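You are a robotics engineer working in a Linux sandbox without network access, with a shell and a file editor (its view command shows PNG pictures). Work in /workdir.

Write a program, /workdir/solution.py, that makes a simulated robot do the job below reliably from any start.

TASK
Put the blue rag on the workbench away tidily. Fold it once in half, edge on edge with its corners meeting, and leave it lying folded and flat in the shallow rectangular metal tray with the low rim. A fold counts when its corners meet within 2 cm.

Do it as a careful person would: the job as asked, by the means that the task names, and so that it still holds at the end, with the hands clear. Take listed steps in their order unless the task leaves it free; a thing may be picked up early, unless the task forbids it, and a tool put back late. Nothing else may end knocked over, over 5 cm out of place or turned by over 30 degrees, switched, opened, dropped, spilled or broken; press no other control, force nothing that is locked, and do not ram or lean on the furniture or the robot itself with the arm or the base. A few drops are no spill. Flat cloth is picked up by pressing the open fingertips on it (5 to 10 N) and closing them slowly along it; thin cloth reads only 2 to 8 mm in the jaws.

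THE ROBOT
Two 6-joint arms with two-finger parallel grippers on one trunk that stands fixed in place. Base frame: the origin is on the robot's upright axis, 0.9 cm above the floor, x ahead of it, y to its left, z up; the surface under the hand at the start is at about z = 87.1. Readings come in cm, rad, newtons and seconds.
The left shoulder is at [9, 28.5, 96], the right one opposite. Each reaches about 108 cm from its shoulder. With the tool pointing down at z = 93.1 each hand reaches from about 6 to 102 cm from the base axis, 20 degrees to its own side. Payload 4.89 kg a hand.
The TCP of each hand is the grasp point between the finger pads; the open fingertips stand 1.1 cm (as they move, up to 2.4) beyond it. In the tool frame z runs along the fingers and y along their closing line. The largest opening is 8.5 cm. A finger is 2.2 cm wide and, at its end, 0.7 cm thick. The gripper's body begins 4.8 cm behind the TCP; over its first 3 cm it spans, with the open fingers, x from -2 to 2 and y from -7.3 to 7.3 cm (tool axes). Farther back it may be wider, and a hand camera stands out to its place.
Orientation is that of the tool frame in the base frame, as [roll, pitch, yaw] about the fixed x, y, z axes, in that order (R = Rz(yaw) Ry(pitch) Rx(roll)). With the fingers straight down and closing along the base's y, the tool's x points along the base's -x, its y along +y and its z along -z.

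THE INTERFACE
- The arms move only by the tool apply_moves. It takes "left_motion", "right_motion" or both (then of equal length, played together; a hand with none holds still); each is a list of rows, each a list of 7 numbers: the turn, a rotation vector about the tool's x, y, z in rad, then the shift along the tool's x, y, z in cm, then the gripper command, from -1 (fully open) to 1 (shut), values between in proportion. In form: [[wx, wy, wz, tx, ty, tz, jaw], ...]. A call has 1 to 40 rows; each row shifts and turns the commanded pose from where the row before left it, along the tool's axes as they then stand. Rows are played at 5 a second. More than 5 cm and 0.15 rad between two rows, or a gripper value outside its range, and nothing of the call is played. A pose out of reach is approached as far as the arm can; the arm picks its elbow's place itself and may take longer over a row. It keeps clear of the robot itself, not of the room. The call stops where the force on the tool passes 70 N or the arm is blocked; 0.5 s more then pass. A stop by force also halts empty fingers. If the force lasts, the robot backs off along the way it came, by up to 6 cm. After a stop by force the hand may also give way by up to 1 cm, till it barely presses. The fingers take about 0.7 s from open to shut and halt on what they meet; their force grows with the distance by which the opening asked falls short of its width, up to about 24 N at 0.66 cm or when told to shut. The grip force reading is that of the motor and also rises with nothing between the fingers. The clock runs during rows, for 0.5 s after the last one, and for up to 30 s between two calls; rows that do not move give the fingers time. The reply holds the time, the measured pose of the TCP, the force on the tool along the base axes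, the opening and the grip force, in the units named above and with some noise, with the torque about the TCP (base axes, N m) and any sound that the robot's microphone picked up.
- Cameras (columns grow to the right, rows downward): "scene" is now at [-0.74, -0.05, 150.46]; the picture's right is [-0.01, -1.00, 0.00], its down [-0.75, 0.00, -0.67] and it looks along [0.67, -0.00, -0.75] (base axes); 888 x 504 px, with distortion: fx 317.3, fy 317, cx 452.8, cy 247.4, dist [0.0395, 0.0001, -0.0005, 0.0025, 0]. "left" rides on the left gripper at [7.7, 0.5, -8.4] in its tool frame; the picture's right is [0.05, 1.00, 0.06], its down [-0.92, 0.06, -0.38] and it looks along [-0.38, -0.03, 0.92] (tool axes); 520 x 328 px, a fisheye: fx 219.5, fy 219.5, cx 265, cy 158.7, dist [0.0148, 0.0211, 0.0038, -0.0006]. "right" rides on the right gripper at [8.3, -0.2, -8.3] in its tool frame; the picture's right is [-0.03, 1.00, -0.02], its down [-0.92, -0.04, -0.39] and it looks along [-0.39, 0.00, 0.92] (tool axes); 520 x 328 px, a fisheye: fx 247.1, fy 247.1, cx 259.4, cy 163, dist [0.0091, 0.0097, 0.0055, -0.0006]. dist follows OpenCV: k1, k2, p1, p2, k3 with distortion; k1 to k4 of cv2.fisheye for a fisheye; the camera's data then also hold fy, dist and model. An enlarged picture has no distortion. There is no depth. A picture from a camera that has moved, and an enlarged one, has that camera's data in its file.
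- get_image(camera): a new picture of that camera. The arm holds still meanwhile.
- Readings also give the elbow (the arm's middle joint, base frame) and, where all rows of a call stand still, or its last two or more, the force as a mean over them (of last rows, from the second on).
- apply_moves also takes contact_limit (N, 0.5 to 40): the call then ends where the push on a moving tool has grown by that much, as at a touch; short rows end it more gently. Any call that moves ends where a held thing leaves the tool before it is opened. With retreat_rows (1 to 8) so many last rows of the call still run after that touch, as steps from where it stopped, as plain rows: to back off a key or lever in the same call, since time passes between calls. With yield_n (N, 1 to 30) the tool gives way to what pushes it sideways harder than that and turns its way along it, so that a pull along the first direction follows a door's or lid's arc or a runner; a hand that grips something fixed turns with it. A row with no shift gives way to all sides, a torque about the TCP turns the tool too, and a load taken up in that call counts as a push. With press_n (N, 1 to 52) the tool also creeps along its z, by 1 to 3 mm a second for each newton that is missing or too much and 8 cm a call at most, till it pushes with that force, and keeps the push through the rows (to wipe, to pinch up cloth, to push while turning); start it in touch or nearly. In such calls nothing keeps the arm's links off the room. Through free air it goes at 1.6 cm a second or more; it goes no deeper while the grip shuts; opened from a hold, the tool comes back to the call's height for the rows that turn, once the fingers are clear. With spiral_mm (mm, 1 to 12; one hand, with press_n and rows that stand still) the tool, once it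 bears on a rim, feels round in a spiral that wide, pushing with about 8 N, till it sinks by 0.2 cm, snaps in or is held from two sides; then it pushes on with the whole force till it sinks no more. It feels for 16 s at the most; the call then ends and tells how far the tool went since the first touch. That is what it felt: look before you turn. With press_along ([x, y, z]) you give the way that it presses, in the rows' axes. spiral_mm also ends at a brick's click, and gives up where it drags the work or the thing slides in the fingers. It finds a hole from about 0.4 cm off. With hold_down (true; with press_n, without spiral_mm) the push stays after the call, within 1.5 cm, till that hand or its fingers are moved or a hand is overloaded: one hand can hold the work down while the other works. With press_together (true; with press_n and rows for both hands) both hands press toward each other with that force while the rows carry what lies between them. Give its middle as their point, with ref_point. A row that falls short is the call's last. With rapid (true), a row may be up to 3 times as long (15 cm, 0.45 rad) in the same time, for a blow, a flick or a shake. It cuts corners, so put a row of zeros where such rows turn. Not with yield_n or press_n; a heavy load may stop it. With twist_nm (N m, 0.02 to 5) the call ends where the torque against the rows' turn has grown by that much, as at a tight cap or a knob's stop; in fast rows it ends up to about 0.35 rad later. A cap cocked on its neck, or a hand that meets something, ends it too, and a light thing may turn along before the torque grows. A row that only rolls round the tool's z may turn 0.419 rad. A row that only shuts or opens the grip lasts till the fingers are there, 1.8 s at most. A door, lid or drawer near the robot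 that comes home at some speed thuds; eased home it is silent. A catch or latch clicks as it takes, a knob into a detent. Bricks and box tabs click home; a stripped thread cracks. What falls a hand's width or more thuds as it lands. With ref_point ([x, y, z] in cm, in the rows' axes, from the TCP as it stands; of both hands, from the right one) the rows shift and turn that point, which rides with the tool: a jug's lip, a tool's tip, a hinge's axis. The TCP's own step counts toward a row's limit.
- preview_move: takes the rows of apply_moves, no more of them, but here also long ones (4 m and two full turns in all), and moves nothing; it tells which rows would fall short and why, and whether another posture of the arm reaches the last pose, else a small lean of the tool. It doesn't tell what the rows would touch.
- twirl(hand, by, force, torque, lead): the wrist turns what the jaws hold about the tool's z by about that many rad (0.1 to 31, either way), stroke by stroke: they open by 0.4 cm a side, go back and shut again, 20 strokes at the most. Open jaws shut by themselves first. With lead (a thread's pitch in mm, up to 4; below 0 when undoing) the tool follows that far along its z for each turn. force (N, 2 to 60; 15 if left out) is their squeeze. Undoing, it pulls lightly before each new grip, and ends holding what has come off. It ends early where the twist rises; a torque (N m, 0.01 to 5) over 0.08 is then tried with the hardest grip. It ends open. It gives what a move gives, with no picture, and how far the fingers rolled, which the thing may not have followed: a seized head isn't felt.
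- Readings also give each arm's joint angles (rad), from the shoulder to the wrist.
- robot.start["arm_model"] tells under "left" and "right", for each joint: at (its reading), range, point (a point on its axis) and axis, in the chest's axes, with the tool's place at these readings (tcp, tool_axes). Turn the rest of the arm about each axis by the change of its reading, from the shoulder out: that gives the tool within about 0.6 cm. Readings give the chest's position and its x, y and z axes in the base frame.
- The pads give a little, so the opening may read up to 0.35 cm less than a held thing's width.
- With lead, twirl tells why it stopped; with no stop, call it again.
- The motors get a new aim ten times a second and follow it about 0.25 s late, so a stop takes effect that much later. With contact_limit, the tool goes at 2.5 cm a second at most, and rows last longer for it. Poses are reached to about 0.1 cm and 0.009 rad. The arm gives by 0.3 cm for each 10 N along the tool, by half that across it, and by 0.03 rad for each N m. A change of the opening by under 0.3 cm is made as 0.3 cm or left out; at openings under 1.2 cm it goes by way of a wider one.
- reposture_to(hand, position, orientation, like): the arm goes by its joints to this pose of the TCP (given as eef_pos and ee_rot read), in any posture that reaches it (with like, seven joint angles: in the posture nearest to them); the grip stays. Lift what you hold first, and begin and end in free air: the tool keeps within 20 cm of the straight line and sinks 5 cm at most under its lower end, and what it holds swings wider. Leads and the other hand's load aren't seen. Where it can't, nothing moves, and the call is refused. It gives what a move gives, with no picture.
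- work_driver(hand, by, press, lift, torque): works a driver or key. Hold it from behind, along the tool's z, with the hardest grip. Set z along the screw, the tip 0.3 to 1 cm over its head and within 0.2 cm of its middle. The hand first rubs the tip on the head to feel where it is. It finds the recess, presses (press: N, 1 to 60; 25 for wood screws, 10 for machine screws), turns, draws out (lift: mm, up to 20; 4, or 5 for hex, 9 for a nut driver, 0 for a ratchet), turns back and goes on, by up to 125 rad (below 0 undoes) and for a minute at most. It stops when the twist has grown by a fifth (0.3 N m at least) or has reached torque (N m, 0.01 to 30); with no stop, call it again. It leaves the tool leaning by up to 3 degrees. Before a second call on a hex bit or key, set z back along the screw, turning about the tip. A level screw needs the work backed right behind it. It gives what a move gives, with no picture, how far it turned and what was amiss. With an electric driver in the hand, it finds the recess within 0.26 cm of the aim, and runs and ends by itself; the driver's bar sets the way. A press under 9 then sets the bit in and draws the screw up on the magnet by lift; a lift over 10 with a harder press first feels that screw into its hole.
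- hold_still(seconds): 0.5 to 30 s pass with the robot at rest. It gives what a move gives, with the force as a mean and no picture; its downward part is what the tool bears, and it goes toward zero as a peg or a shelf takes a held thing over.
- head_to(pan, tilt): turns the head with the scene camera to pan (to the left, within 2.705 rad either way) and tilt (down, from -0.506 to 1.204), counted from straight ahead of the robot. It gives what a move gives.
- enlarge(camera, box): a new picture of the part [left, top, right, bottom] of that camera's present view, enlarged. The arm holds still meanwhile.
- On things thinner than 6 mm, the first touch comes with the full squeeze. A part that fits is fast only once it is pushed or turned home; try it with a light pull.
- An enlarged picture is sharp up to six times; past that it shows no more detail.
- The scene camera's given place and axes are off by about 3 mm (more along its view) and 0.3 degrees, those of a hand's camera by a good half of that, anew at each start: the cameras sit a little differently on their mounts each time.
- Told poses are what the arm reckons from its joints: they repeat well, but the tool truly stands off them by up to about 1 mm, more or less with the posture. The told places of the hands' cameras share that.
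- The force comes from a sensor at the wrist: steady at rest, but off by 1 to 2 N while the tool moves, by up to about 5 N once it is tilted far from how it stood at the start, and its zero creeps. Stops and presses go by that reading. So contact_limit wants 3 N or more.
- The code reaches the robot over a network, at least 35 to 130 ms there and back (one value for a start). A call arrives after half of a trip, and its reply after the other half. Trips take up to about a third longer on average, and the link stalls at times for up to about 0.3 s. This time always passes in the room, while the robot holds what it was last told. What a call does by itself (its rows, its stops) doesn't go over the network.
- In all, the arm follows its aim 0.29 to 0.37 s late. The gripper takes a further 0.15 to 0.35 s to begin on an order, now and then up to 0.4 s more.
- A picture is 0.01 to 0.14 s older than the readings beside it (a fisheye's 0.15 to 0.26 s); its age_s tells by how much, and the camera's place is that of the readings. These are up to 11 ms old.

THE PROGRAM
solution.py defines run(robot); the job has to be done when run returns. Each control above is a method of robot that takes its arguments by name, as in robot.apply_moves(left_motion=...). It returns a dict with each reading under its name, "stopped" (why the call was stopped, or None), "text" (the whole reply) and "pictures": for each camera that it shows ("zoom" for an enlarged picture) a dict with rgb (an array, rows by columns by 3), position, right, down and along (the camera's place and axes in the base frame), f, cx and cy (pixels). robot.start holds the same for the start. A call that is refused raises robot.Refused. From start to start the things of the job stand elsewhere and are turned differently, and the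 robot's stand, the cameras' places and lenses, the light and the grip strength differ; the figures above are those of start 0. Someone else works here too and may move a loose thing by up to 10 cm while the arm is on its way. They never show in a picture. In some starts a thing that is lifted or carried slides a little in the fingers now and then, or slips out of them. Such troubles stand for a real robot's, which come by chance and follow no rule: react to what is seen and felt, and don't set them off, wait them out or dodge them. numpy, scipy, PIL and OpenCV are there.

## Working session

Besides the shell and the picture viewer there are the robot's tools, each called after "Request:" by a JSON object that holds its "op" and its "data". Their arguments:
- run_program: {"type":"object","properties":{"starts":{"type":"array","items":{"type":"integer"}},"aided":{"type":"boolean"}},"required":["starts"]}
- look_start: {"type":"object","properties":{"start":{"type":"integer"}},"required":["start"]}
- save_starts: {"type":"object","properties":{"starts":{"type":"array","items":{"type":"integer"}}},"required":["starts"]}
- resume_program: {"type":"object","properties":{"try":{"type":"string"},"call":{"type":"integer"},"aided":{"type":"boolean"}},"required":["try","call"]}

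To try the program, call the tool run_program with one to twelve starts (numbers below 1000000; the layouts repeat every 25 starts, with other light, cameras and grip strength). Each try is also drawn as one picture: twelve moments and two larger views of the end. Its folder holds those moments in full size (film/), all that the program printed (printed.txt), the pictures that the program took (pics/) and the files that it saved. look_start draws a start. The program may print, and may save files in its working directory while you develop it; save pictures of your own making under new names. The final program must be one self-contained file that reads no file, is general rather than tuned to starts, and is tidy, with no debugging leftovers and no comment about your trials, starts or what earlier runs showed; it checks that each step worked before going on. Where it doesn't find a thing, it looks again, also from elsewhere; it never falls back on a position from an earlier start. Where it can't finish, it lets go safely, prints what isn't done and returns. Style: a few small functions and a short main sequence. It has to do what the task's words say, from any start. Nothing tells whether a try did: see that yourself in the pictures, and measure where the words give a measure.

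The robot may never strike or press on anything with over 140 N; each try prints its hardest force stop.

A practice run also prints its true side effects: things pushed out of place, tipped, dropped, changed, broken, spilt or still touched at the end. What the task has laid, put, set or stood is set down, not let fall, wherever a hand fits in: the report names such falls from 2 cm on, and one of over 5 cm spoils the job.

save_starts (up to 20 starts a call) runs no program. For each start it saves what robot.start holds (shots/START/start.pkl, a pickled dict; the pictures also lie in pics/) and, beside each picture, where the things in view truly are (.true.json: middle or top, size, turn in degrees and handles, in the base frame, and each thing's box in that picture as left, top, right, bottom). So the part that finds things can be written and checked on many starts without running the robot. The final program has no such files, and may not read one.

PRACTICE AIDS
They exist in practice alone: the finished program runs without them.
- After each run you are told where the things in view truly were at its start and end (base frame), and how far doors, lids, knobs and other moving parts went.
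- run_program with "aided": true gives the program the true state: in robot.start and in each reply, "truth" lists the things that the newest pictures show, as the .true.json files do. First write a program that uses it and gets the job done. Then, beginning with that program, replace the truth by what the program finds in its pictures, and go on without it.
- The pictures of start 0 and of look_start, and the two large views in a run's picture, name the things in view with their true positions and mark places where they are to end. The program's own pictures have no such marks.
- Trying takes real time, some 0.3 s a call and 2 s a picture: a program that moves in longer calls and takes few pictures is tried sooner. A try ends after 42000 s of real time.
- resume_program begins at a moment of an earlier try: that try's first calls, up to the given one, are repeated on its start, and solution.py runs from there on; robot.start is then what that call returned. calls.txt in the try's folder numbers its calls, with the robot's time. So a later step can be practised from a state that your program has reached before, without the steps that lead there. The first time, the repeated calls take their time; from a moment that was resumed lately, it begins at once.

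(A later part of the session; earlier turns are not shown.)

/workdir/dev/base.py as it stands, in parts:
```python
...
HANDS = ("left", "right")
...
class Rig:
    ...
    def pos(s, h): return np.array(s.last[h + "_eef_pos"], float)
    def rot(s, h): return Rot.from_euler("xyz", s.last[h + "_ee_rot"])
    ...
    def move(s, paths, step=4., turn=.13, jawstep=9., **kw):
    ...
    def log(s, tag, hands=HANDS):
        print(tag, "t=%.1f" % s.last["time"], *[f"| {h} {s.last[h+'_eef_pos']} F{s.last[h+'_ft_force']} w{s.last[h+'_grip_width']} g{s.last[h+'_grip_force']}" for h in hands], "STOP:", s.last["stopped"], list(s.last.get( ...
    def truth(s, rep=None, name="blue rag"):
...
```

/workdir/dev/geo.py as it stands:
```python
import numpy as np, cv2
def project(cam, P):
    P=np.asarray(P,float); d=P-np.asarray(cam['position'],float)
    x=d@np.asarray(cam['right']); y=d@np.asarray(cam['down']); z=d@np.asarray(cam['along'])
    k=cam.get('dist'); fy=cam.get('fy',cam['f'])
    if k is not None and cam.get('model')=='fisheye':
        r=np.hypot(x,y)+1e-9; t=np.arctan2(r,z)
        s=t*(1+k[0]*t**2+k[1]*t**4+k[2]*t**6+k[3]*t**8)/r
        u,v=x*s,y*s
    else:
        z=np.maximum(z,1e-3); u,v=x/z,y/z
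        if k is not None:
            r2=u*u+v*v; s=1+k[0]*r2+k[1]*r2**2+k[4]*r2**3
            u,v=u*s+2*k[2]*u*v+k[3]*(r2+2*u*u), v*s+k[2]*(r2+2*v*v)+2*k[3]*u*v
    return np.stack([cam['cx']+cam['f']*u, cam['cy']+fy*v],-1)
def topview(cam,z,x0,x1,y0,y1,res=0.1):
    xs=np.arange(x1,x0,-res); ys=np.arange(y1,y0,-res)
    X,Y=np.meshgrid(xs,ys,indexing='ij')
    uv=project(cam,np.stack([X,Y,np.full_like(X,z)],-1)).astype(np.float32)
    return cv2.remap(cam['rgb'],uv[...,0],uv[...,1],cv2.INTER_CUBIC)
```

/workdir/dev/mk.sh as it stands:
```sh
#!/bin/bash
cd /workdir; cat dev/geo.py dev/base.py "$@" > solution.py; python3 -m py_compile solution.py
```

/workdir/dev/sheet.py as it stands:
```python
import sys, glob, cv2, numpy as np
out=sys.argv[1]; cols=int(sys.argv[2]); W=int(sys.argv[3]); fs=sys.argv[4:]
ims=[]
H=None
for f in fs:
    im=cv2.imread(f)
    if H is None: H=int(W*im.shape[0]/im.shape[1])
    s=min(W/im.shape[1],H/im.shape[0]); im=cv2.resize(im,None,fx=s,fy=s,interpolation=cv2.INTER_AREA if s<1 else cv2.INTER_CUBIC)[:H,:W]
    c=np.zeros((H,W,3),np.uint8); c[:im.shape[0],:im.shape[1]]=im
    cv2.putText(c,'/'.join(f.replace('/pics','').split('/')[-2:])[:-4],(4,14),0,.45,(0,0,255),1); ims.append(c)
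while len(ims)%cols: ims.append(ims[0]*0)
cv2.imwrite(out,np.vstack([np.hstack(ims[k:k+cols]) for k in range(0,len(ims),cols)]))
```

Request:
{"op": "run_program", "data": {"starts": [0,2,3,4,5,10], "aided": true}}

```text
start 0: the program ran to its end; ended at 32 s after 26 calls; force stops 0; side effects: none; picture: runs/004_start0/film.png
truly, at the start (base frame, cm): blue rag middle [72.2, 10.3, 87.1], its own corners [[61.4, -3.4, 87.1], [85.2, -0.8, 87.2], [82.7, 23.2, 87.1], [58.9, 20.6, 87.2]], 100% lying open; hatch lid pan top [75.8, -22.5, 87.2], turned -3.0 degrees; rough welded bracket middle [59.8, 48.4, 87.7], turned 4.0 degrees; hatch lid pan middle [75.8, -22.5, 87.9], turned -3.0 degrees; sander switch middle [77.8, 54.8, 91.3], turned to -0.0 degrees (shut 0.0, open 36.0); rough welded bracket middle [66.5, 67.4, 87.7], turned 44.0 degrees; sanding disc middle [88.3, 56.2, 99.6], turned to 0.0 degrees (shut 0.0, open 360.0); parts scale tare button middle [89.2, 21.2, 89.0], slid to -0.0 (shut 0.0, open 0.2)
truly, at the end (base frame, cm): blue rag middle [75.5, -18.8, 88.4], its own corners [[88.3, -18.4, 87.5], [87.3, -16.8, 87.6], [64.1, -13.6, 87.6], [64.6, -14.0, 87.5]], 36% lying open; hatch lid pan top [75.8, -22.5, 87.2], turned -3.0 degrees; hatch lid pan middle [75.8, -22.5, 87.9], turned -3.0 degrees; hand brush middle [99.7, -14.1, 90.9], turned 7.0 degrees; parts bin middle [100.4, 1.1, 93.3], turned -90.0 degrees; right workbench drawer middle [76.9, 10.2, 73.2], slid to 0.0 (shut 0.0, open 38.5); rough welded bracket middle [59.8, 48.4, 87.7], turned 4.0 degrees
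truly, parts that move: sander switch turns from 0 (shut) to 36 (open) degrees: -0 at the start, -0 to -0 on the way, -0 at the end; sanding disc turns from 0 (shut) to 360 (open) degrees: 0 at the start, 0 to 0 on the way, 0 at the end; parts scale tare button slides from 0 (shut) to 2 (open) mm: -0 at the start, -0 to -0 on the way, -0 at the end; right workbench drawer slides from 0 (shut) to 385 (open) mm: 0 at the start, 0 to 0 on the way, 0 at the end
0.0, 0.0, -1.0], 'now': -0.0, 'shut_open': [0.0, 0.2]}, {'name': 'hatch lid pan', 'centre': [75.8, -22.5, 87.9], 'size': [29.0, 20.0, 1.6], 'yaw': -3.0, 'tilt': 0, 'foot_top_z': [87.1, 88.7]}, {'name': 'parts bin', 'centre': [100.4, 1.1, 93.3], 'size': [15.0, 23.5, 12.5], 'yaw': -90.0, 'tilt': 0, 'foot_top_z': [87.1, 99.6], 'handles': [[89.0, 1.0, 93.5]]}, {'name': 'parts scale', 'centre': [97.9, 26.6, 88.0], 'size': [17.0, 22.0, 1.8], 'yaw': -91.0, 'tilt': 0, 'foot_top_z': [87.1, 88.9]}, {'name': 'right workbench drawer', 'centre': [76.9, 10.2, 73.2], 'handles': [[57.1, 9.0, 75.5]], 'moves': 'slides', 'axis': [-1.0, -0.06, 0.0], 'now': 0.0, 'shut_open': [0.0, 38.5]}, {'name': 'rough welded bracket', 'centre': [59.8, 48.4, 87.7], 'size': [9.0, 9.0, 1.3], 'yaw': 4.0, 'tilt': 0, 'foot_top_z': [87.1, 88.3]}, {'name': 'hand brush', 'centre': [99.7, -14.1, 90.9], 'size': [28.4, 3.6, 7.8], 'yaw': 7.0, 'tilt': 0, 'foot_top_z': [87.1, 94.8], 'handles': [[91.2, -15.2, 93.4]]}, {'name': 'sander switch', 'centre': [77.8, 54.8, 91.3], 'handles': [[77.4, 54.7, 91.2]], 'moves': 'turns', 'axis': [-0.06, 1.0, 0.0], 'pivot': [79.5, 54.9, 91.9], 'now': -0.0, 'shut_open': [0.0, 36.0]}, {'name': 'sanding disc', 'centre': [88.3, 56.2, 99.6], 'moves': 'turns', 'axis': [1.0, 0.06, 0.0], 'pivot': [88.3, 56.2, 99.6], 'now': 0.0, 'shut_open':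 [0.0, 360.0]}]}
move t=23.6 | left [66.09, -14.56, 102.8] F[1.2, -0.4, 0.0] w0.24 g3.5 | right [85.59, -18.03, 103.54] F[-1.2, 0.3, 0.5] w0.29 g6.2 STOP: None []
ZOOM over (505, 888, 3) {'own_corners': [[88.5, -13.1, 91.8], [87.9, -13.1, 91.7], [64.5, -10.9, 91.1], [65.2, -12.2, 90.3]], 'top_z': 102.4, 'lies_open': 0.13}
move t=24.8 | left [65.99, -14.57, 102.65] F[1.1, -0.9, 0.1] w0.24 g3.2 | right [85.58, -17.71, 102.9] F[-1.5, 0.5, 0.3] w0.29 g6.1 STOP: None []
ZOOM down (505, 888, 3) {'own_corners': [[88.2, -13.0, 91.0], [87.6, -13.0, 90.9], [64.3, -10.8, 91.0], [65.0, -12.1, 90.2]], 'top_z': 101.9, 'lies_open': 0.13}
move t=26.6 | left [65.81, -15.3, 101.8] F[0.5, 0.3, -0.2] w0.32 g0.0 | right [85.44, -19.85, 100.53] F[-0.9, 0.4, 0.8] w0.36 g0.2 STOP: None []
move t=28.0 | left [65.74, -15.76, 101.33] F[0.3, -0.3, 0.6] w1.99 g0.1 | right [85.44, -20.7, 99.93] F[-0.8, 0.7, 0.6] w1.96 g0.1 STOP: None []
move t=31.2 | left [55.63, 9.11, 101.17] F[1.0, 0.3, 0.2] w1.99 g0.0 STOP: None []
ZOOM up (505, 888, 3) {'own_corners': [[88.3, -18.4, 87.5], [87.3, -16.8, 87.6], [64.1, -13.6, 87.6], [64.6, -14.0, 87.5]], 'top_z': 91.5, 'lies_open': 0.36}

start 2: the program ran to its end; ended at 42 s after 15 calls; force stops 0; side effects: none; picture: runs/004_start2/film.png
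truly, at the start (base frame, cm): blue rag middle [72.5, 2.1, 88.4], its own corners [[61.8, -9.9, 88.3], [85.6, -8.1, 88.3], [73.9, -0.9, 88.8], [61.1, 14.2, 88.3]], 80% lying open; hatch lid pan top [74.3, -24.0, 88.3], turned -11.0 degrees; hatch lid pan middle [74.3, -24.0, 89.0], turned -11.0 degrees; rough welded bracket middle [71.9, 42.2, 88.8], turned -20.0 degrees; rough welded bracket middle [63.0, 53.7, 88.8], turned -31.0 degrees; right workbench drawer middle [77.7, 3.0, 74.3], slid to 0.0 (shut 0.0, open 38.5)
truly, at the end (base frame, cm): blue rag middle [72.4, 3.3, 88.5], its own corners [[63.3, -9.6, 88.3], [84.3, -8.6, 88.3], [83.2, 15.4, 88.3], [61.1, 14.1, 88.3]], 93% lying open; hatch lid pan top [74.3, -24.0, 88.3], turned -11.0 degrees; hatch lid pan middle [74.3, -24.0, 89.0], turned -11.0 degrees; rough welded bracket middle [71.9, 42.2, 88.8], turned -20.0 degrees; right workbench drawer middle [77.7, 3.0, 74.3], slid to 0.0 (shut 0.0, open 38.5); parts scale tare button middle [93.2, 21.9, 90.1], slid to -0.0 (shut 0.0, open 0.2); sander switch middle [80.1, 47.5, 92.4], turned to -0.0 degrees (shut 0.0, open 36.0); rough welded bracket middle [63.0, 53.7, 88.8], turned -31.0 degrees
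truly, parts that move: right workbench drawer slides from 0 (shut) to 385 (open) mm: 0 at the start, 0 to 0 on the way, 0 at the end; parts scale tare button slides from 0 (shut) to 2 (open) mm: -0 at the start, -0 to -0 on the way, -0 at the end; sander switch turns from 0 (shut) to 36 (open) degrees: -0 at the start, -0 to -0 on the way, -0 at the end; sanding disc turns from 0 (shut) to 360 (open) degrees: 0 at the start, 0 to 0 on the way, 0 at the end
move t=3.7 | left [63.23, 12.42, 92.4] F[0.2, -0.3, 0.7] w3.0 g0.1 | right [63.88, -7.99, 92.29] F[-0.3, 0.2, 0.2] w3.04 g0.1 STOP: None []
move t=5.9 | left [63.27, 12.43, 90.67] F[-0.2, 0.5, 0.5] w3.0 g0.1 STOP: stopped in row 8 (left hand): the force on the tool changed by as much as was asked; the commanded pose now lies on the row's line, as far along as the tool got []
move t=8.0 | right [63.86, -8.03, 90.7] F[0.0, -0.2, 1.6] w3.04 g0.0 STOP: stopped in row 8 (right hand): the force on the tool changed by as much as was asked; the commanded pose now lies on the row's line, as far along as the tool got []
move t=26.3 | left [63.27, 12.38, 90.74] F[-1.4, -0.4, 6.4] w0.2 g70.0 | right [63.95, -7.98, 90.78] F[-0.4, 0.7, 7.9] w0.48 g48.3 STOP: None []
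ZOOM pinched (505, 888, 3) {'own_corners': [[63.2, -9.9, 88.2], [84.4, -8.5, 88.3], [72.8, -1.1, 88.8], [62.3, 14.1, 88.3]], 'top_z': 90.5, 'lies_open': 0.7}
move t=30.1 | left [73.36, 12.76, 115.41] F[-0.1, -2.3, -1.0] w0.2 g69.3 | right [73.83, -7.61, 115.32] F[0.4, -1.2, -0.5] w0.43 g48.0 STOP: None []
ZOOM hang (505, 888, 3) {'own_corners': [[74.4, -9.4, 112.3], [75.6, -8.6, 92.7], [75.7, 14.3, 93.4], [73.6, 14.4, 112.2]], 'top_z': 114.2, 'lies_open': 0.13}
move t=32.2 | left [83.27, 13.03, 112.71] F[0.0, -2.7, 0.1] w0.2 g69.9 | right [83.85, -7.45, 112.75] F[0.4, -1.2, -0.6] w0.43 g48.2 STOP: None []
move t=37.0 | left [62.2, 12.48, 91.24] F[0.4, -3.5, -0.6] w0.2 g69.7 | right [62.87, -8.0, 91.17] F[1.3, -1.1, -0.3] w0.43 g47.1 STOP: None []
ZOOM down (505, 888, 3) {'own_corners': [[63.6, -9.8, 88.3], [84.4, -8.5, 88.3], [83.2, 15.4, 88.3], [62.7, 14.2, 88.2]], 'top_z': 90.1, 'lies_open': 0.91}
move t=38.5 | left [61.69, 12.39, 91.95] F[-0.2, -2.0, -0.7] w2.48 g0.0 | right [62.35, -8.11, 91.9] F[0.9, -2.4, -0.4] w2.44 g0.0 STOP: None []
ZOOM open (505, 888, 3) {'own_corners': [[63.3, -9.6, 88.3], [84.3, -8.6, 88.3], [83.2, 15.4, 88.3], [61.1, 14.1, 88.3]], 'top_z': 90.2, 'lies_open': 0.93}
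move t=41.6 | left [58.22, 12.34, 105.71] F[0.4, 0.0, -0.4] w2.48 g0.2 | right [58.78, -8.2, 105.75] F[-0.1, 0.3, -0.2] w2.44 g0.1 STOP: None []
ZOOM up (505, 888, 3) {'own_corners': [[63.3, -9.6, 88.3], [84.3, -8.6, 88.3], [83.2, 15.4, 88.3], [61.1, 14.1, 88.3]], 'top_z': 90.2, 'lies_open': 0.93}

start 3: the program ran to its end; ended at 32 s after 12 calls; force stops 0; side effects: none; picture: runs/004_start3/film.png
truly, at the start (base frame, cm): blue rag middle [74.3, 13.7, 89.0], its own corners [[63.7, -0.2, 89.0], [87.4, 2.9, 89.1], [84.5, 26.9, 89.0], [60.8, 23.7, 89.1]], 100% lying open; hatch lid pan top [78.0, -17.4, 89.1], turned 3.0 degrees; hatch lid pan middle [78.0, -17.4, 89.8], turned 3.0 degrees; rough welded bracket middle [67.9, 53.4, 89.6], turned -12.0 degrees
truly, at the end (base frame, cm): blue rag middle [72.5, 13.5, 90.2], its own corners [[74.3, 1.8, 89.2], [78.2, 4.3, 89.2], [79.1, 21.6, 89.0], [69.3, 20.7, 89.1]], 31% lying open; hatch lid pan top [78.0, -17.4, 89.1], turned 3.0 degrees; right workbench drawer middle [78.9, 13.7, 75.1], slid to 0.0 (shut 0.0, open 38.5); parts scale tare button middle [96.8, 20.3, 90.9], slid to -0.0 (shut 0.0, open 0.2); hatch lid pan middle [78.0, -17.4, 89.8], turned 3.0 degrees; rough welded bracket middle [67.9, 53.4, 89.6], turned -12.0 degrees; parts bin middle [105.6, 7.1, 95.2], turned -85.0 degrees; parts scale middle [104.2, 27.3, 89.9], turned -79.0 degrees
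truly, parts that move: right workbench drawer slides from 0 (shut) to 385 (open) mm: 0 at the start, 0 to 0 on the way, 0 at the end; parts scale tare button slides from 0 (shut) to 2 (open) mm: -0 at the start, -0 to -0 on the way, -0 at the end
move t=3.9 | right [74.21, 13.14, 93.0] F[0.2, -0.2, -0.1] w6.05 g0.0 STOP: None []
move t=6.5 | right [74.22, 13.24, 90.94] F[-0.2, -0.6, 0.7] w6.05 g0.2 STOP: stopped in row 10 (right hand): the force on the tool changed by as much as was asked; the commanded pose now lies on the row's line, as far along as the tool got []
move t=23.0 | right [74.23, 13.28, 91.44] F[0.7, 0.4, 7.0] w0.19 g76.3 STOP: None []
ZOOM pinched (505, 888, 3) {'own_corners': [[64.6, 1.4, 89.0], [86.3, 4.7, 89.0], [84.3, 24.1, 89.0], [61.5, 21.5, 89.1]], 'top_z': 91.4, 'lies_open': 0.81}
move t=25.3 | right [73.98, 13.11, 100.43] F[0.3, -0.2, -0.2] w0.19 g76.9 STOP: None []
ZOOM hang (505, 888, 3) {'own_corners': [[74.9, 2.2, 89.0], [78.6, 4.7, 89.0], [78.0, 22.2, 89.0], [69.2, 20.8, 89.1]], 'top_z': 100.4, 'lies_open': 0.26}
move t=26.3 | right [74.21, 13.06, 100.56] F[-0.3, -0.3, -0.5] w0.19 g77.0 STOP: None []
ZOOM down (505, 888, 3) {'own_corners': [[75.0, 2.2, 89.0], [78.6, 4.7, 89.0], [78.0, 22.2, 89.0], [69.4, 20.7, 89.1]], 'top_z': 100.5, 'lies_open': 0.26}
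move t=27.8 | right [74.21, 13.07, 100.55] F[-0.3, -0.1, -0.2] w4.0 g0.0 STOP: None []
move t=31.5 | right [66.16, 12.26, 106.28] F[-0.2, -0.3, -0.5] w4.0 g0.0 STOP: None []
ZOOM up (505, 888, 3) {'own_corners': [[74.3, 1.8, 89.2], [78.2, 4.3, 89.2], [79.1, 21.6, 89.0], [69.3, 20.7, 89.1]], 'top_z': 93.4, 'lies_open': 0.31}

start 4: the program ran to its end; ended at 33 s after 15 calls; force stops 0; side effects: none; picture: runs/004_start4/film.png
truly, at the start (base frame, cm): blue rag middle [73.4, -2.1, 87.8], its own corners [[62.1, -14.2, 87.5], [80.1, -15.6, 87.5], [85.8, 7.7, 87.5], [62.2, 10.0, 87.6]], 92% lying open; hatch lid pan top [75.2, -28.1, 87.6], turned 7.0 degrees; hatch lid pan middle [75.2, -28.1, 88.3], turned 7.0 degrees; rough welded bracket middle [74.3, 38.5, 88.1], turned 31.0 degrees; rough welded bracket middle [66.2, 55.2, 88.1], turned -12.0 degrees; sander switch middle [83.8, 42.2, 91.7], turned to -0.0 degrees (shut 0.0, open 36.0); parts scale tare button middle [92.5, 20.9, 89.4], slid to -0.0 (shut 0.0, open 0.2)
truly, at the end (base frame, cm): blue rag middle [73.2, -1.9, 87.6], its own corners [[61.8, -14.3, 87.5], [84.8, -14.3, 87.5], [84.7, 9.4, 87.5], [61.9, 9.7, 87.6]], 100% lying open; hatch lid pan top [75.2, -28.1, 87.6], turned 7.0 degrees; hatch lid pan middle [75.2, -28.1, 88.3], turned 7.0 degrees; rough welded bracket middle [74.3, 38.5, 88.1], turned 31.0 degrees; right workbench drawer middle [78.8, -2.1, 73.6], slid to 0.0 (shut 0.0, open 38.5); parts scale tare button middle [92.5, 20.9, 89.4], slid to -0.0 (shut 0.0, open 0.2); sander switch middle [83.8, 42.2, 91.7], turned to -0.0 degrees (shut 0.0, open 36.0)
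truly, parts that move: sander switch turns from 0 (shut) to 36 (open) degrees: -0 at the start, -0 to -0 on the way, -0 at the end; parts scale tare button slides from 0 (shut) to 2 (open) mm: -0 at the start, -0 to -0 on the way, -0 at the end; right workbench drawer slides from 0 (shut) to 385 (open) mm: 0 at the start, 0 to 0 on the way, 0 at the end; sanding disc turns from 0 (shut) to 360 (open) degrees: 0 at the start, 0 to 0 on the way, 0 at the end
move t=3.7 | left [64.28, 8.13, 91.55] F[0.7, 1.0, 0.0] w3.0 g0.0 | right [64.21, -12.41, 91.53] F[0.0, -0.7, 0.1] w3.0 g0.0 STOP: None []
move t=5.9 | left [64.27, 8.24, 89.97] F[0.1, 0.7, 1.3] w3.05 g0.2 STOP: stopped in row 8 (left hand): the force on the tool changed by as much as was asked; the commanded pose now lies on the row's line, as far along as the tool got []
move t=8.1 | right [64.25, -12.41, 90.0] F[-0.6, -0.5, 1.8] w3.0 g0.4 STOP: stopped in row 8 (right hand): the force on the tool changed by as much as was asked; the commanded pose now lies on the row's line, as far along as the tool got []
move t=16.6 | left [64.3, 8.19, 90.02] F[0.3, -0.2, 7.0] w0.65 g23.1 | right [64.24, -12.37, 90.04] F[-1.4, -0.7, 6.4] w0.68 g19.7 STOP: None []
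ZOOM pinched (505, 888, 3) {'own_corners': [[63.3, -14.2, 87.5], [81.7, -15.1, 87.5], [84.8, 8.7, 87.5], [63.5, 9.9, 87.5]], 'top_z': 90.0, 'lies_open': 0.89}
move t=20.5 | left [74.42, 8.17, 114.6] F[-0.1, 1.1, -0.4] w0.65 g23.5 | right [74.25, -12.47, 114.61] F[0.3, 0.7, -0.1] w0.68 g20.1 STOP: None []
ZOOM hang (505, 888, 3) {'own_corners': [[74.6, -14.3, 111.5], [76.8, -13.9, 91.9], [76.3, 9.5, 92.2], [74.7, 9.8, 111.4]], 'top_z': 113.4, 'lies_open': 0.11}
move t=22.7 | left [84.29, 8.16, 112.09] F[-1.6, 0.2, 0.6] w0.65 g23.0 | right [84.21, -12.55, 112.12] F[0.3, 0.3, 0.2] w0.68 g20.1 STOP: None []
move t=27.8 | left [63.31, 8.24, 90.44] F[-0.2, 0.3, 0.3] w0.65 g23.9 | right [63.17, -12.34, 90.45] F[1.4, 0.5, 0.3] w0.68 g20.3 STOP: None []
ZOOM down (505, 888, 3) {'own_corners': [[64.0, -14.1, 87.5], [84.8, -14.2, 87.5], [84.8, 9.4, 87.5], [63.8, 9.8, 87.5]], 'top_z': 89.3, 'lies_open': 0.93}
move t=29.4 | left [62.78, 8.15, 91.22] F[-0.8, 0.5, -0.1] w2.52 g0.1 | right [62.75, -12.32, 91.18] F[0.7, 0.5, -0.2] w2.48 g0.0 STOP: None []
ZOOM open (505, 888, 3) {'own_corners': [[61.8, -14.3, 87.5], [84.8, -14.3, 87.5], [84.7, 9.4, 87.5], [61.9, 9.7, 87.6]], 'top_z': 88.6, 'lies_open': 1.0}
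move t=32.6 | left [59.23, 8.12, 105.0] F[-0.3, -0.3, -0.1] w2.55 g0.1 | right [59.18, -12.41, 105.11] F[-0.4, -0.5, -0.5] w2.48 g0.1 STOP: None []
ZOOM up (505, 888, 3) {'own_corners': [[61.8, -14.3, 87.5], [84.8, -14.3, 87.5], [84.7, 9.4, 87.5], [61.9, 9.7, 87.6]], 'top_z': 88.6, 'lies_open': 1.0}

start 5: the program ran to its end; ended at 48 s after 15 calls; force stops 0; side effects: none; picture: runs/004_start5/film.png
truly, at the start (base frame, cm): blue rag middle [75.7, 1.5, 88.6], its own corners [[65.4, -12.8, 88.5], [77.9, 4.0, 89.5], [87.2, 13.0, 88.5], [63.4, 11.3, 88.6]], 85% lying open; hatch lid pan top [68.8, -31.9, 88.6], turned 80.0 degrees; rough welded bracket middle [70.3, 39.2, 89.1], turned 55.0 degrees; hatch lid pan middle [68.8, -31.9, 89.2], turned 80.0 degrees; sander switch middle [83.5, 44.9, 92.7], turned to -0.0 degrees (shut 0.0, open 36.0); rough welded bracket middle [65.8, 56.3, 89.1], turned 47.0 degrees; sanding disc middle [94.1, 45.9, 100.9], turned to 0.0 degrees (shut 0.0, open 360.0)
truly, at the end (base frame, cm): blue rag middle [75.1, 0.4, 88.7], its own corners [[67.2, -12.7, 88.5], [87.6, -10.6, 88.5], [85.3, 13.3, 88.5], [64.8, 10.6, 88.5]], 92% lying open; hatch lid pan top [68.8, -31.9, 88.6], turned 80.0 degrees; hatch lid pan middle [68.8, -31.9, 89.2], turned 80.0 degrees; rough welded bracket middle [70.3, 39.2, 89.1], turned 55.0 degrees; right workbench drawer middle [80.8, 0.4, 74.6], slid to 0.0 (shut 0.0, open 38.5); parts scale tare button middle [98.4, 7.8, 90.3], slid to -0.0 (shut 0.0, open 0.2); sander switch middle [83.5, 44.9, 92.7], turned to -0.0 degrees (shut 0.0, open 36.0)
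truly, parts that move: sander switch turns from 0 (shut) to 36 (open) degrees: -0 at the start, -0 to -0 on the way, -0 at the end; sanding disc turns from 0 (shut) to 360 (open) degrees: 0 at the start, 0 to 0 on the way, 0 at the end; right workbench drawer slides from 0 (shut) to 385 (open) mm: 0 at the start, 0 to 0 on the way, 0 at the end; parts scale tare button slides from 0 (shut) to 2 (open) mm: -0 at the start, -0 to -0 on the way, -0 at the end
move t=3.8 | left [65.67, 9.65, 92.59] F[0.0, 0.0, -0.1] w3.04 g0.0 | right [67.39, -10.82, 92.57] F[0.5, 0.4, 0.9] w2.97 g0.1 STOP: None []
move t=6.0 | left [65.65, 9.68, 90.91] F[0.1, 0.6, 0.9] w3.04 g0.0 STOP: stopped in row 8 (left hand): the force on the tool changed by as much as was asked; the commanded pose now lies on the row's line, as far along as the tool got []
move t=8.4 | right [67.4, -10.84, 90.87] F[0.4, 0.2, 2.2] w2.97 g0.1 STOP: stopped in row 9 (right hand): the force on the tool changed by as much as was asked; the commanded pose now lies on the row's line, as far along as the tool got []
move t=31.4 | left [65.7, 9.62, 90.98] F[0.8, -0.2, 7.2] w0.2 g83.9 | right [67.46, -10.8, 90.98] F[-0.6, -0.1, 7.7] w0.2 g83.4 STOP: None []
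ZOOM pinched (505, 888, 3) {'own_corners': [[67.0, -12.6, 88.5], [76.5, 4.2, 89.3], [85.6, 13.4, 88.5], [64.6, 11.2, 88.5]], 'top_z': 89.8, 'lies_open': 0.76}
move t=35.4 | left [75.76, 10.5, 115.6] F[0.5, -0.3, 0.0] w0.2 g84.1 | right [77.31, -9.9, 115.6] F[-0.4, 0.4, 0.1] w0.2 g83.4 STOP: None []
ZOOM hang (505, 888, 3) {'own_corners': [[78.3, -11.7, 112.6], [77.1, -10.7, 93.3], [76.1, 12.6, 93.5], [75.8, 12.0, 112.5]], 'top_z': 114.5, 'lies_open': 0.09}
move t=37.7 | left [85.53, 11.29, 113.04] F[0.2, 0.1, -0.1] w0.2 g83.1 | right [87.31, -9.19, 113.06] F[-0.5, 0.9, 0.9] w0.2 g84.1 STOP: None []
move t=42.9 | left [64.74, 9.67, 91.38] F[0.7, -0.4, 0.1] w0.2 g83.7 | right [66.32, -10.89, 91.44] F[-0.5, 1.2, 0.9] w0.2 g84.0 STOP: None []
ZOOM down (505, 888, 3) {'own_corners': [[67.6, -12.7, 88.5], [87.8, -10.3, 88.5], [85.6, 13.6, 88.5], [65.0, 11.3, 88.5]], 'top_z': 90.3, 'lies_open': 0.9}
move t=44.8 | left [64.17, 9.57, 92.16] F[1.4, 0.4, -0.7] w2.48 g0.2 | right [65.89, -10.96, 92.13] F[0.4, -0.3, 0.5] w2.48 g0.1 STOP: None []
ZOOM open (505, 888, 3) {'own_corners': [[67.2, -12.7, 88.5], [87.6, -10.6, 88.5], [85.3, 13.3, 88.5], [64.8, 10.6, 88.5]], 'top_z': 90.5, 'lies_open': 0.92}
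move t=48.2 | left [60.69, 9.31, 106.05] F[-0.2, 0.2, -0.6] w2.48 g0.0 | right [62.22, -11.3, 106.04] F[0.5, 0.0, 0.0] w2.48 g0.0 STOP: None []
ZOOM up (505, 888, 3) {'own_corners': [[67.2, -12.7, 88.5], [87.6, -10.6, 88.5], [85.3, 13.3, 88.5], [64.8, 10.6, 88.5]], 'top_z': 90.5, 'lies_open': 0.92}

start 10: the program ran to its end; ended at 42 s after 15 calls; force stops 0; side effects: none; picture: runs/004_start10/film.png
truly, at the start (base frame, cm): blue rag middle [79.9, 8.3, 87.8], its own corners [[71.1, -7.0, 87.5], [93.9, 0.4, 87.5], [86.4, 23.1, 87.5], [67.3, 16.8, 87.6]], 93% lying open; hatch lid pan top [84.1, -25.2, 87.6], turned 7.0 degrees; rough welded bracket middle [67.1, 45.3, 88.1], turned 48.0 degrees; hatch lid pan middle [84.1, -25.2, 88.2], turned 7.0 degrees; rough welded bracket middle [74.6, 56.7, 88.1], turned -14.0 degrees; sander switch middle [85.2, 50.5, 91.7], turned to -0.0 degrees (shut 0.0, open 36.0)
truly, at the end (base frame, cm): blue rag middle [79.0, 7.7, 87.9], its own corners [[71.3, -6.8, 87.7], [92.6, -1.5, 87.6], [87.2, 21.9, 87.5], [71.4, 16.6, 87.6]], 88% lying open; hatch lid pan top [84.1, -25.2, 87.6], turned 7.0 degrees; hatch lid pan middle [84.1, -25.2, 88.2], turned 7.0 degrees; rough welded bracket middle [67.1, 45.3, 88.1], turned 48.0 degrees; parts scale tare button middle [95.6, 21.3, 89.4], slid to -0.0 (shut 0.0, open 0.2); right workbench drawer middle [85.0, 5.9, 73.6], slid to 0.0 (shut 0.0, open 38.5); sander switch middle [85.2, 50.5, 91.7], turned to -0.0 degrees (shut 0.0, open 36.0); parts scale middle [105.8, 22.4, 88.3], turned -117.0 degrees; rough welded bracket middle [74.6, 56.7, 88.1], turned -14.0 degrees
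truly, parts that move: sander switch turns from 0 (shut) to 36 (open) degrees: -0 at the start, -0 to -0 on the way, -0 at the end; right workbench drawer slides from 0 (shut) to 385 (open) mm: 0 at the start, 0 to 0 on the way, 0 at the end; sanding disc turns from 0 (shut) to 360 (open) degrees: 0 at the start, 0 to 0 on the way, 0 at the end; parts scale tare button slides from 0 (shut) to 2 (open) mm: -0 at the start, -0 to -0 on the way, -0 at the end
move t=3.9 | left [69.68, 15.33, 91.52] F[-0.1, 0.2, 0.5] w2.96 g0.1 | right [72.88, -4.91, 91.54] F[-0.4, -0.1, 0.3] w2.96 g0.1 STOP: None []
move t=6.0 | left [69.67, 15.35, 89.96] F[-0.3, -0.1, 1.4] w2.96 g0.5 STOP: stopped in row 8 (left hand): the force on the tool changed by as much as was asked; the commanded pose now lies on the row's line, as far along as the tool got []
move t=8.2 | right [72.89, -4.92, 89.98] F[-0.3, 0.4, 1.7] w2.96 g0.5 STOP: stopped in row 8 (right hand): the force on the tool changed by as much as was asked; the commanded pose now lies on the row's line, as far along as the tool got []
move t=25.5 | left [69.67, 15.31, 90.02] F[-0.8, -1.9, 6.2] w0.23 g12.0 | right [72.88, -4.87, 90.01] F[-0.3, 0.0, 5.9] w0.2 g66.7 STOP: None []
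ZOOM pinched (505, 888, 3) {'own_corners': [[72.5, -6.8, 87.5], [92.7, -1.1, 87.6], [87.2, 22.1, 87.6], [67.4, 16.7, 87.6]], 'top_z': 89.1, 'lies_open': 0.9}
move t=29.5 | left [79.59, 16.97, 114.63] F[1.3, -0.2, -1.1] w0.23 g12.2 | right [82.72, -3.27, 114.61] F[-0.2, 0.5, -0.2] w0.2 g66.7 STOP: None []
ZOOM hang (505, 888, 3) {'own_corners': [[83.5, -5.0, 111.7], [83.3, -2.2, 92.5], [80.0, 21.3, 95.0], [79.6, 18.4, 110.2]], 'top_z': 113.5, 'lies_open': 0.09}
move t=32.0 | left [89.44, 18.55, 112.09] F[0.9, 0.0, -0.8] w0.23 g11.5 | right [92.63, -1.76, 112.03] F[0.5, 0.8, 0.6] w0.2 g66.6 STOP: None []
move t=37.1 | left [68.75, 15.23, 90.41] F[1.3, -0.6, -0.6] w0.23 g12.2 | right [71.9, -4.97, 90.59] F[1.1, 1.0, 0.5] w0.2 g66.3 STOP: None []
ZOOM down (505, 888, 3) {'own_corners': [[73.0, -6.7, 87.7], [92.8, -1.3, 87.6], [87.3, 22.0, 87.5], [70.8, 16.8, 87.5]], 'top_z': 89.8, 'lies_open': 0.86}
move t=38.7 | left [68.2, 15.01, 91.23] F[1.1, 0.0, -0.8] w2.57 g0.1 | right [71.37, -5.18, 91.2] F[0.7, 0.6, 0.3] w2.5 g0.1 STOP: None []
ZOOM open (505, 888, 3) {'own_corners': [[71.3, -6.8, 87.7], [92.6, -1.5, 87.6], [87.2, 21.9, 87.5], [71.4, 16.6, 87.6]], 'top_z': 90.0, 'lies_open': 0.88}
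move t=42.0 | left [64.65, 14.54, 105.08] F[0.1, -0.1, -0.1] w2.57 g0.0 | right [67.99, -5.66, 105.04] F[0.0, -0.1, -0.6] w2.5 g0.1 STOP: None []
ZOOM up (505, 888, 3) {'own_corners': [[71.3, -6.8, 87.7], [92.6, -1.5, 87.6], [87.2, 21.9, 87.5], [71.4, 16.6, 87.6]], 'top_z': 90.0, 'lies_open': 0.88}
```

```bash
cd /workdir; ls runs
```

```text
002_start0
003_start0
004_start0
004_start10
004_start2
004_start3
004_start4
004_start5
```

```bash
cd /workdir; grep PREVIEW runs/004_start0/printed.txt | sed "s/'truth.*//" | cut -c1-700; python3 dev/sheet.py dev/s.png 4 480 $(for s in 2 4 5 10; do ls runs/004_start$s/pics/*zoom*.png | sed -n '2,5p'; done) runs/004_start0/pics/*zoom*.png $(ls runs/004_start3/pics/*zoom*.png | sed -n 2p)
```

```text
PREVIEW [np.float64(77.7), np.float64(78.2)] {'stopped': None, 'text': 'left hand would fall short: row 1 (row 1: the arm would meet the other arm; short by 6.5 cm and 0.262 rad; no clear posture reaches the last pose from here)', 'left hand would fall short': 'row 1 (row 1: the arm would meet the other arm; short by 6.5 cm and 0.262 rad; no clear posture reaches the last pose from here)', 
PREVIEW [np.float64(83.0), np.float64(75.3)] {'stopped': None, 'text': 'left hand would fall short: row 1 (row 1: the arm would meet the other arm; short by 8.6 cm and 0.349 rad; no clear posture reaches the last pose from here)', 'left hand would fall short': 'row 1 (row 1: the arm would meet the other arm; short by 8.6 cm and 0.349 rad; no clear posture reaches the last pose from here)', 
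PREVIEW [np.float64(88.1), np.float64(72.6)] {'stopped': None, 'text': 'left hand would fall short: row 1 (row 1: the arm would meet the other arm; short by 11.2 cm and 0.471 rad; no clear posture reaches the last pose from here)\nright hand would fall short: row 1 (row 1: joint 6 at its end (1 is at the shoulder); short by 0.6 cm and 0.035 rad; no clear posture reaches the last pose from here; it does with the tool turned by [0.262, -0.017, 0.0] rad about the base axes)', 'left hand would fall short': 'row 1 (row 1: the arm would meet the other arm; short by 11.2 cm and 0.471 rad; no clear posture reaches the last pose from here)', 'right hand would fall short': 'row 1 (row 1: joint 6 at it
PREVIEW [np.float64(88.1), np.float64(76.3)] {'stopped': None, 'text': 'left hand would fall short: row 1 (row 1: the arm would meet the other arm; short by 18.4 cm and 0.785 rad; no clear posture reaches the last pose from here)', 'left hand would fall short': 'row 1 (row 1: the arm would meet the other arm; short by 18.4 cm and 0.785 rad; no clear posture reaches the last pose from here)', 
PREVIEW [np.float64(85.4), np.float64(75.3)] {'stopped': None, 'text': 'left hand would fall short: row 1 (row 1: the arm would meet the other arm; short by 15.3 cm and 0.646 rad; no clear posture reaches the last pose from here; it does with the tool turned by [-0.017, -0.367, -0.367] rad about the base axes)', 'left hand would fall short': 'row 1 (row 1: the arm would meet the other arm; short by 15.3 cm and 0.646 rad; no clear posture reaches the last pose from here; it does with the tool turned by [-0.017, -0.367, -0.367] rad about the base axes)', 
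PREVIEW [np.float64(85.4), np.float64(71.0)] {'stopped': None, 'text': 'left hand would fall short: row 1 (row 1: joint 3 at its end (1 is at the shoulder); short by 2.8 cm and 0.122 rad; no clear posture reaches the last pose from here; it does with the tool turned by [-0.017, -0.367, -0.367] rad about the base axes)\nright hand would fall short: row 1 (row 1: joint 6 at its end (1 is at the shoulder); short by 1.2 cm and 0.087 rad; no clear posture reaches the last pose from here; it does with the tool turned by [0.262, -0.017, 0.0] rad about the base axes)', 'left hand would fall short': 'row 1 (row 1: joint 3 at its end (1 is at the shoulder); short by 2.8 cm and 0.122 rad; no clear post
```

View /workdir/dev/s.png

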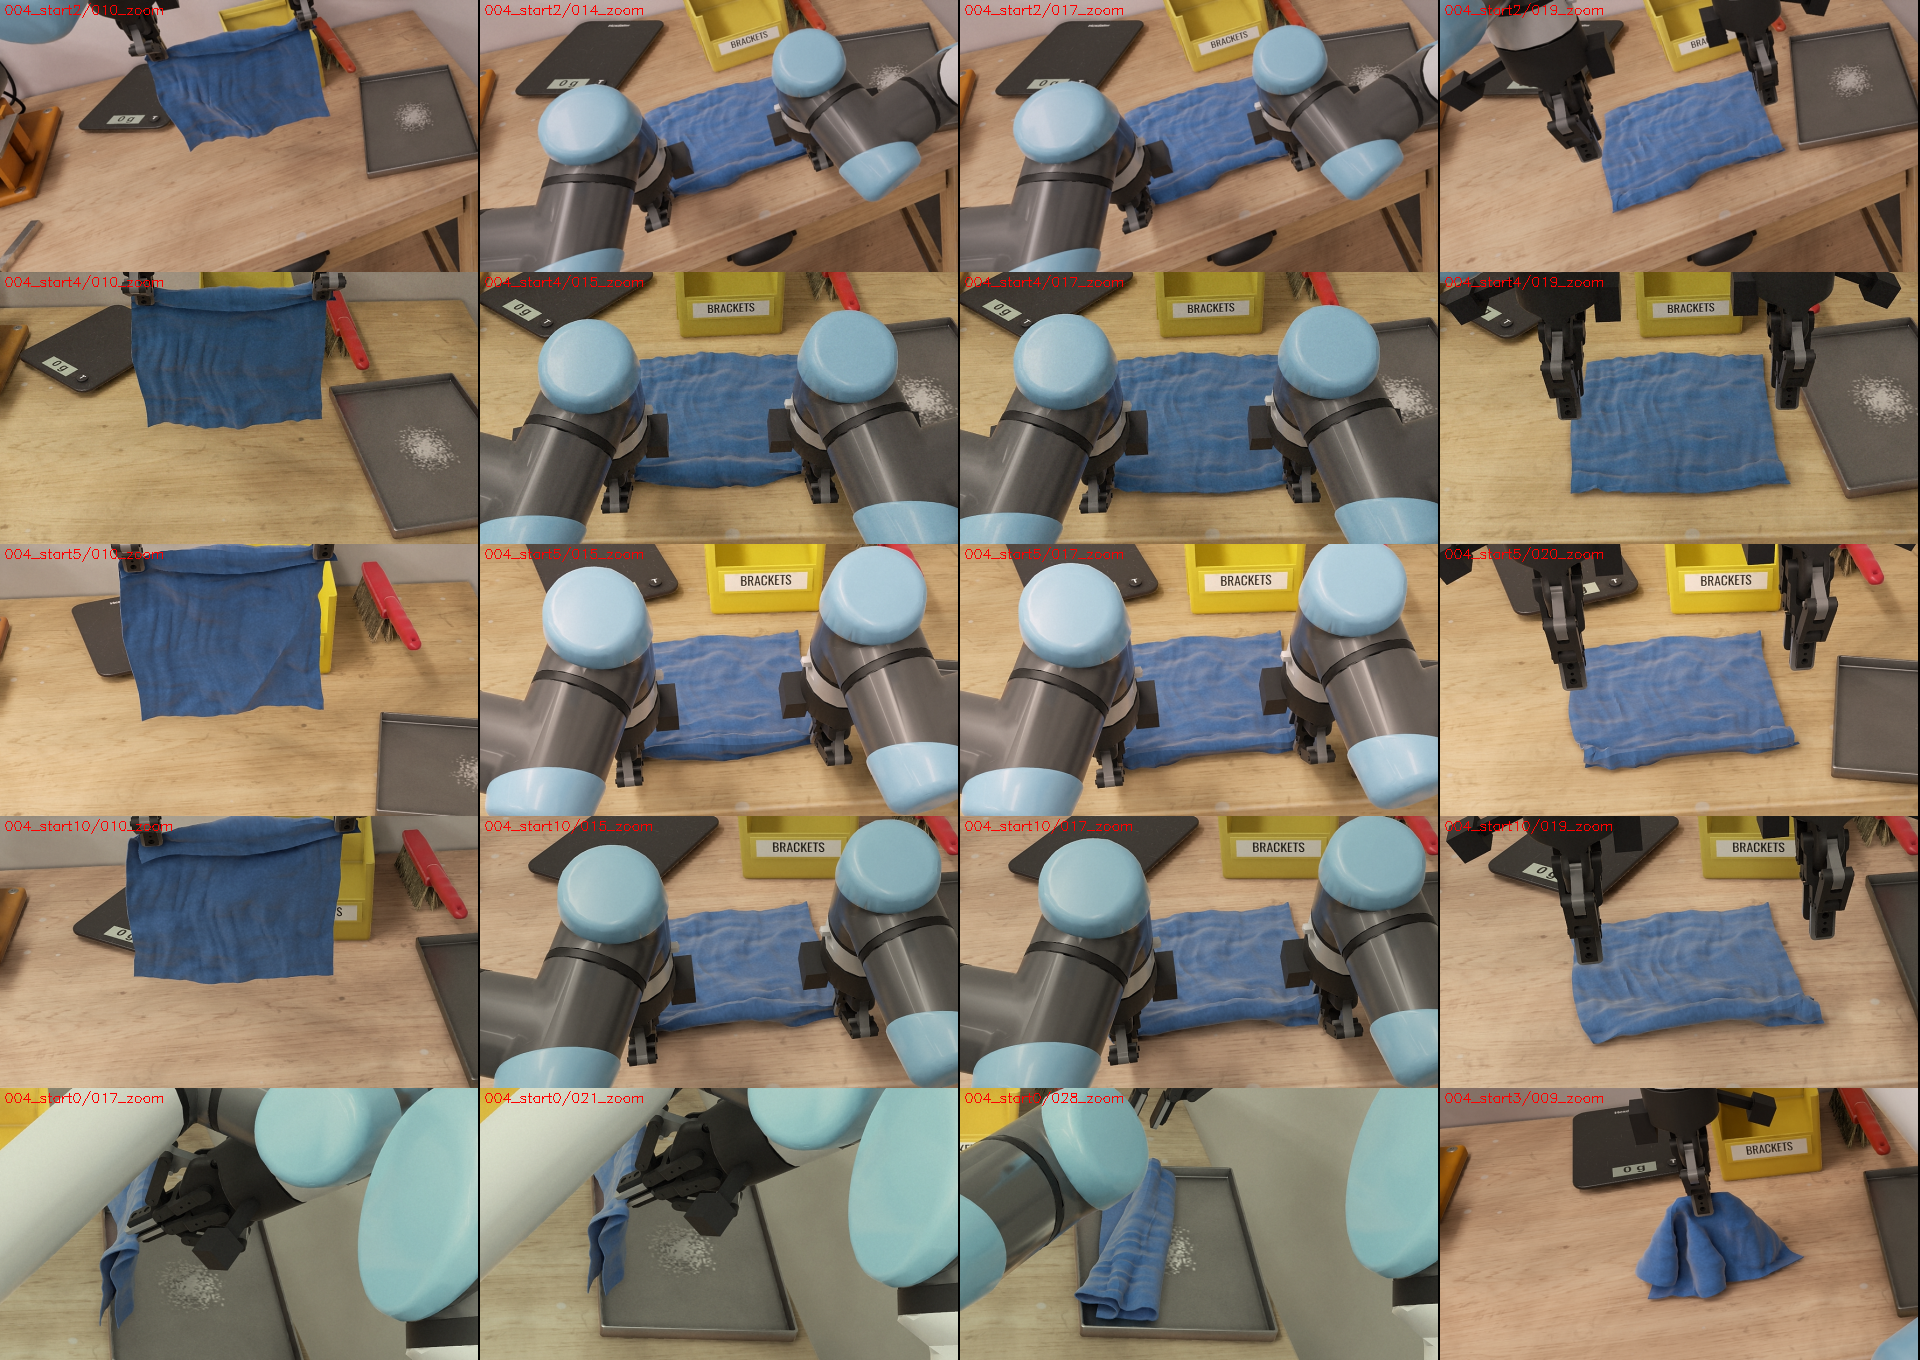

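```bash
cd /workdir; cat > dev/kin.py <<'E'
import numpy as np
from scipy.spatial.transform import Rotation as Rot
SIDE = {"left": 1, "right": -1}
def skeleton(h, tcp, R):
    """spheres (centre, radius) of an arm, its stretch and the last joint's angle"""
    side = SIDE[h]; x, y, d = R.as_matrix().T
    base = np.array([6., 42 * side, 96.])
    w = tcp - 24.2 * d; r = w - base
    a = np.arctan2(r[1], r[0]) + side * np.arcsin(min(1, 13.4 / np.hypot(r[0], r[1])))
    n = np.array([-np.sin(a), np.cos(a), 0])
    u = np.cross(d, n); u /= np.linalg.norm(u)
    w2 = w - 10 * u; w1 = w2 + side * 12.7 * n
    s = w1 - base; s -= n * (s @ n); L = np.linalg.norm(s)
    c = np.clip((L * L + 42.5 ** 2 - 39.2 ** 2) / (2 * L * 42.5), -1, 1)
    el = base + 42.5 * (c * s + np.sqrt(1 - c * c) * np.cross(s, n)) / L
    segs = [(el, w1, 4.), (w1, w2, 4.), (w2 - 2 * u, w, 4.), (w - 2 * d, tcp - 9 * d, 4.2), (tcp - 11 * d, tcp - 9.4 * d + 8.5 * x, 2.2), (tcp - 11 * d, tcp - 11 * d - 4.5 * x, 2.2), (tcp - 7 * d - 5 * y, tcp - 7 * d + 5 * y, 2.)]
    P = np.concatenate([np.linspace(p, q, 14) for p, q, _ in segs]); Rr = np.repeat([s[2] for s in segs], 14)
    q6 = np.arctan2(u @ y, -u @ x)
    return P, Rr, L, q6
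def gap(A, B):
    return (np.linalg.norm(A[0][:, None] - B[0][None], axis=2) - A[1][:, None] - B[1][None]).min()
def hold_pose(h, mid, yw, half, lean, out, flip=False):
    s = SIDE[h]
    u = np.array([np.cos(yw), np.sin(yw), 0]); v = np.array([-u[1], u[0], 0])
    r = Rot.from_rotvec(-v * lean) * Rot.from_rotvec(-u * s * out) * Rot.from_euler("xyz", [np.pi, 0, np.pi + yw - s * np.pi / 2 + np.pi * flip])
    return mid + v * s * half - r.apply([0, 0, 2.4]), r
E
cat > dev/e4.py <<'E'
def run(robot):
    g = Rig(robot); rng = np.random.default_rng(0); data = []
    g.move({h: [hold_pose(h, np.array([60, -10, 112.]), .6, 16, 0, 0, h == "right") + (0.,)] for h in HANDS})
    for h in HANDS:
        print(h, g.last[h + "_joint angles"], skeleton(h, g.pos(h), g.rot(h))[2:])
    while len(data) < 350:
        mid = np.array([rng.uniform(62, 80), rng.uniform(-32, 5), rng.uniform(90, 104)]); yw = rng.uniform(-.5, 2); half = rng.uniform(8, 10.5)
        le = rng.uniform(-.7, .7)
        ps = {h: hold_pose(h, mid, yw, half, le + rng.uniform(-.3, .3), rng.uniform(-.2, .3), h == "right") for h in HANDS}
        sk = {h: skeleton(h, *ps[h]) for h in HANDS}; gp = gap(sk["left"], sk["right"]); L = max(sk[h][2] for h in HANDS)
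        if not -2 < gp < 6 or L > 83: continue
        rows, _ = g.rows({h: [ps[h]] for h in HANDS}, 8, 10)
        r = robot.preview_move(**{h + "_motion": rows[h] for h in rows})
        data.append((ps, gp, L, len(rows["left"]), r["text"]))
    pickle.dump(data, open("pv.pkl", "wb"))
E
sed -i 's/^        print(tag, "t=/        open("log.txt","a").write(" ".join(map(str,[tag, "t=/; s/list(s.last.get("pictures", {})))$/s.last["text"].split("head pan")[-1].split("\\n")[1:]]))+"\\n")/' dev/base.py; sed -i 's/^        print("ZOOM", \(.*\))$/        open("log.txt","a").write(" ".join(map(str,["ZOOM", \1]))+"\\n")/' dev/base.py; dev/mk.sh dev/kin.py dev/e4.py
```

```text
(no output)
```

Request:
{"op": "run_program", "data": {"starts": [0]}}

```text
start 0: the program ran to its end; ended at 31 s after 351 calls; force stops 0; side effects: none; picture: runs/005_start0/film.png
truly, at the start (base frame, cm): blue rag middle [72.2, 10.3, 87.1], its own corners [[61.4, -3.4, 87.1], [85.2, -0.8, 87.2], [82.7, 23.2, 87.1], [58.9, 20.6, 87.2]], 100% lying open; hatch lid pan top [75.8, -22.5, 87.2], turned -3.0 degrees; rough welded bracket middle [59.8, 48.4, 87.7], turned 4.0 degrees; hatch lid pan middle [75.8, -22.5, 87.9], turned -3.0 degrees; sander switch middle [77.8, 54.8, 91.3], turned to -0.0 degrees (shut 0.0, open 36.0); rough welded bracket middle [66.5, 67.4, 87.7], turned 44.0 degrees; sanding disc middle [88.3, 56.2, 99.6], turned to 0.0 degrees (shut 0.0, open 360.0); parts scale tare button middle [89.2, 21.2, 89.0], slid to -0.0 (shut 0.0, open 0.2)
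truly, at the end (base frame, cm): blue rag middle [72.2, 10.3, 87.1], its own corners [[61.4, -3.4, 87.1], [85.2, -0.8, 87.2], [82.7, 23.2, 87.1], [58.9, 20.6, 87.2]], 100% lying open; hatch lid pan top [75.8, -22.5, 87.2], turned -3.0 degrees; hatch lid pan middle [75.8, -22.5, 87.9], turned -3.0 degrees; hand brush middle [99.7, -14.1, 90.9], turned 7.0 degrees
truly, parts that move: sander switch turns from 0 (shut) to 36 (open) degrees: -0 at the start, -0 to -0 on the way, -0 at the end; sanding disc turns from 0 (shut) to 360 (open) degrees: 0 at the start, 0 to 0 on the way, 0 at the end; parts scale tare button slides from 0 (shut) to 2 (open) mm: -0 at the start, -0 to -0 on the way, -0 at the end
left [0.485, 0.204, 0.0, 1.34, 1.545, 1.573, -0.482] (np.float64(64.10013570715077), np.float64(0.482435741124938))
right [0.084, 0.367, 0.0, 1.131, 1.499, 1.569, 1.054] (np.float64(69.01642468003715), np.float64(1.0544663771041263))
```

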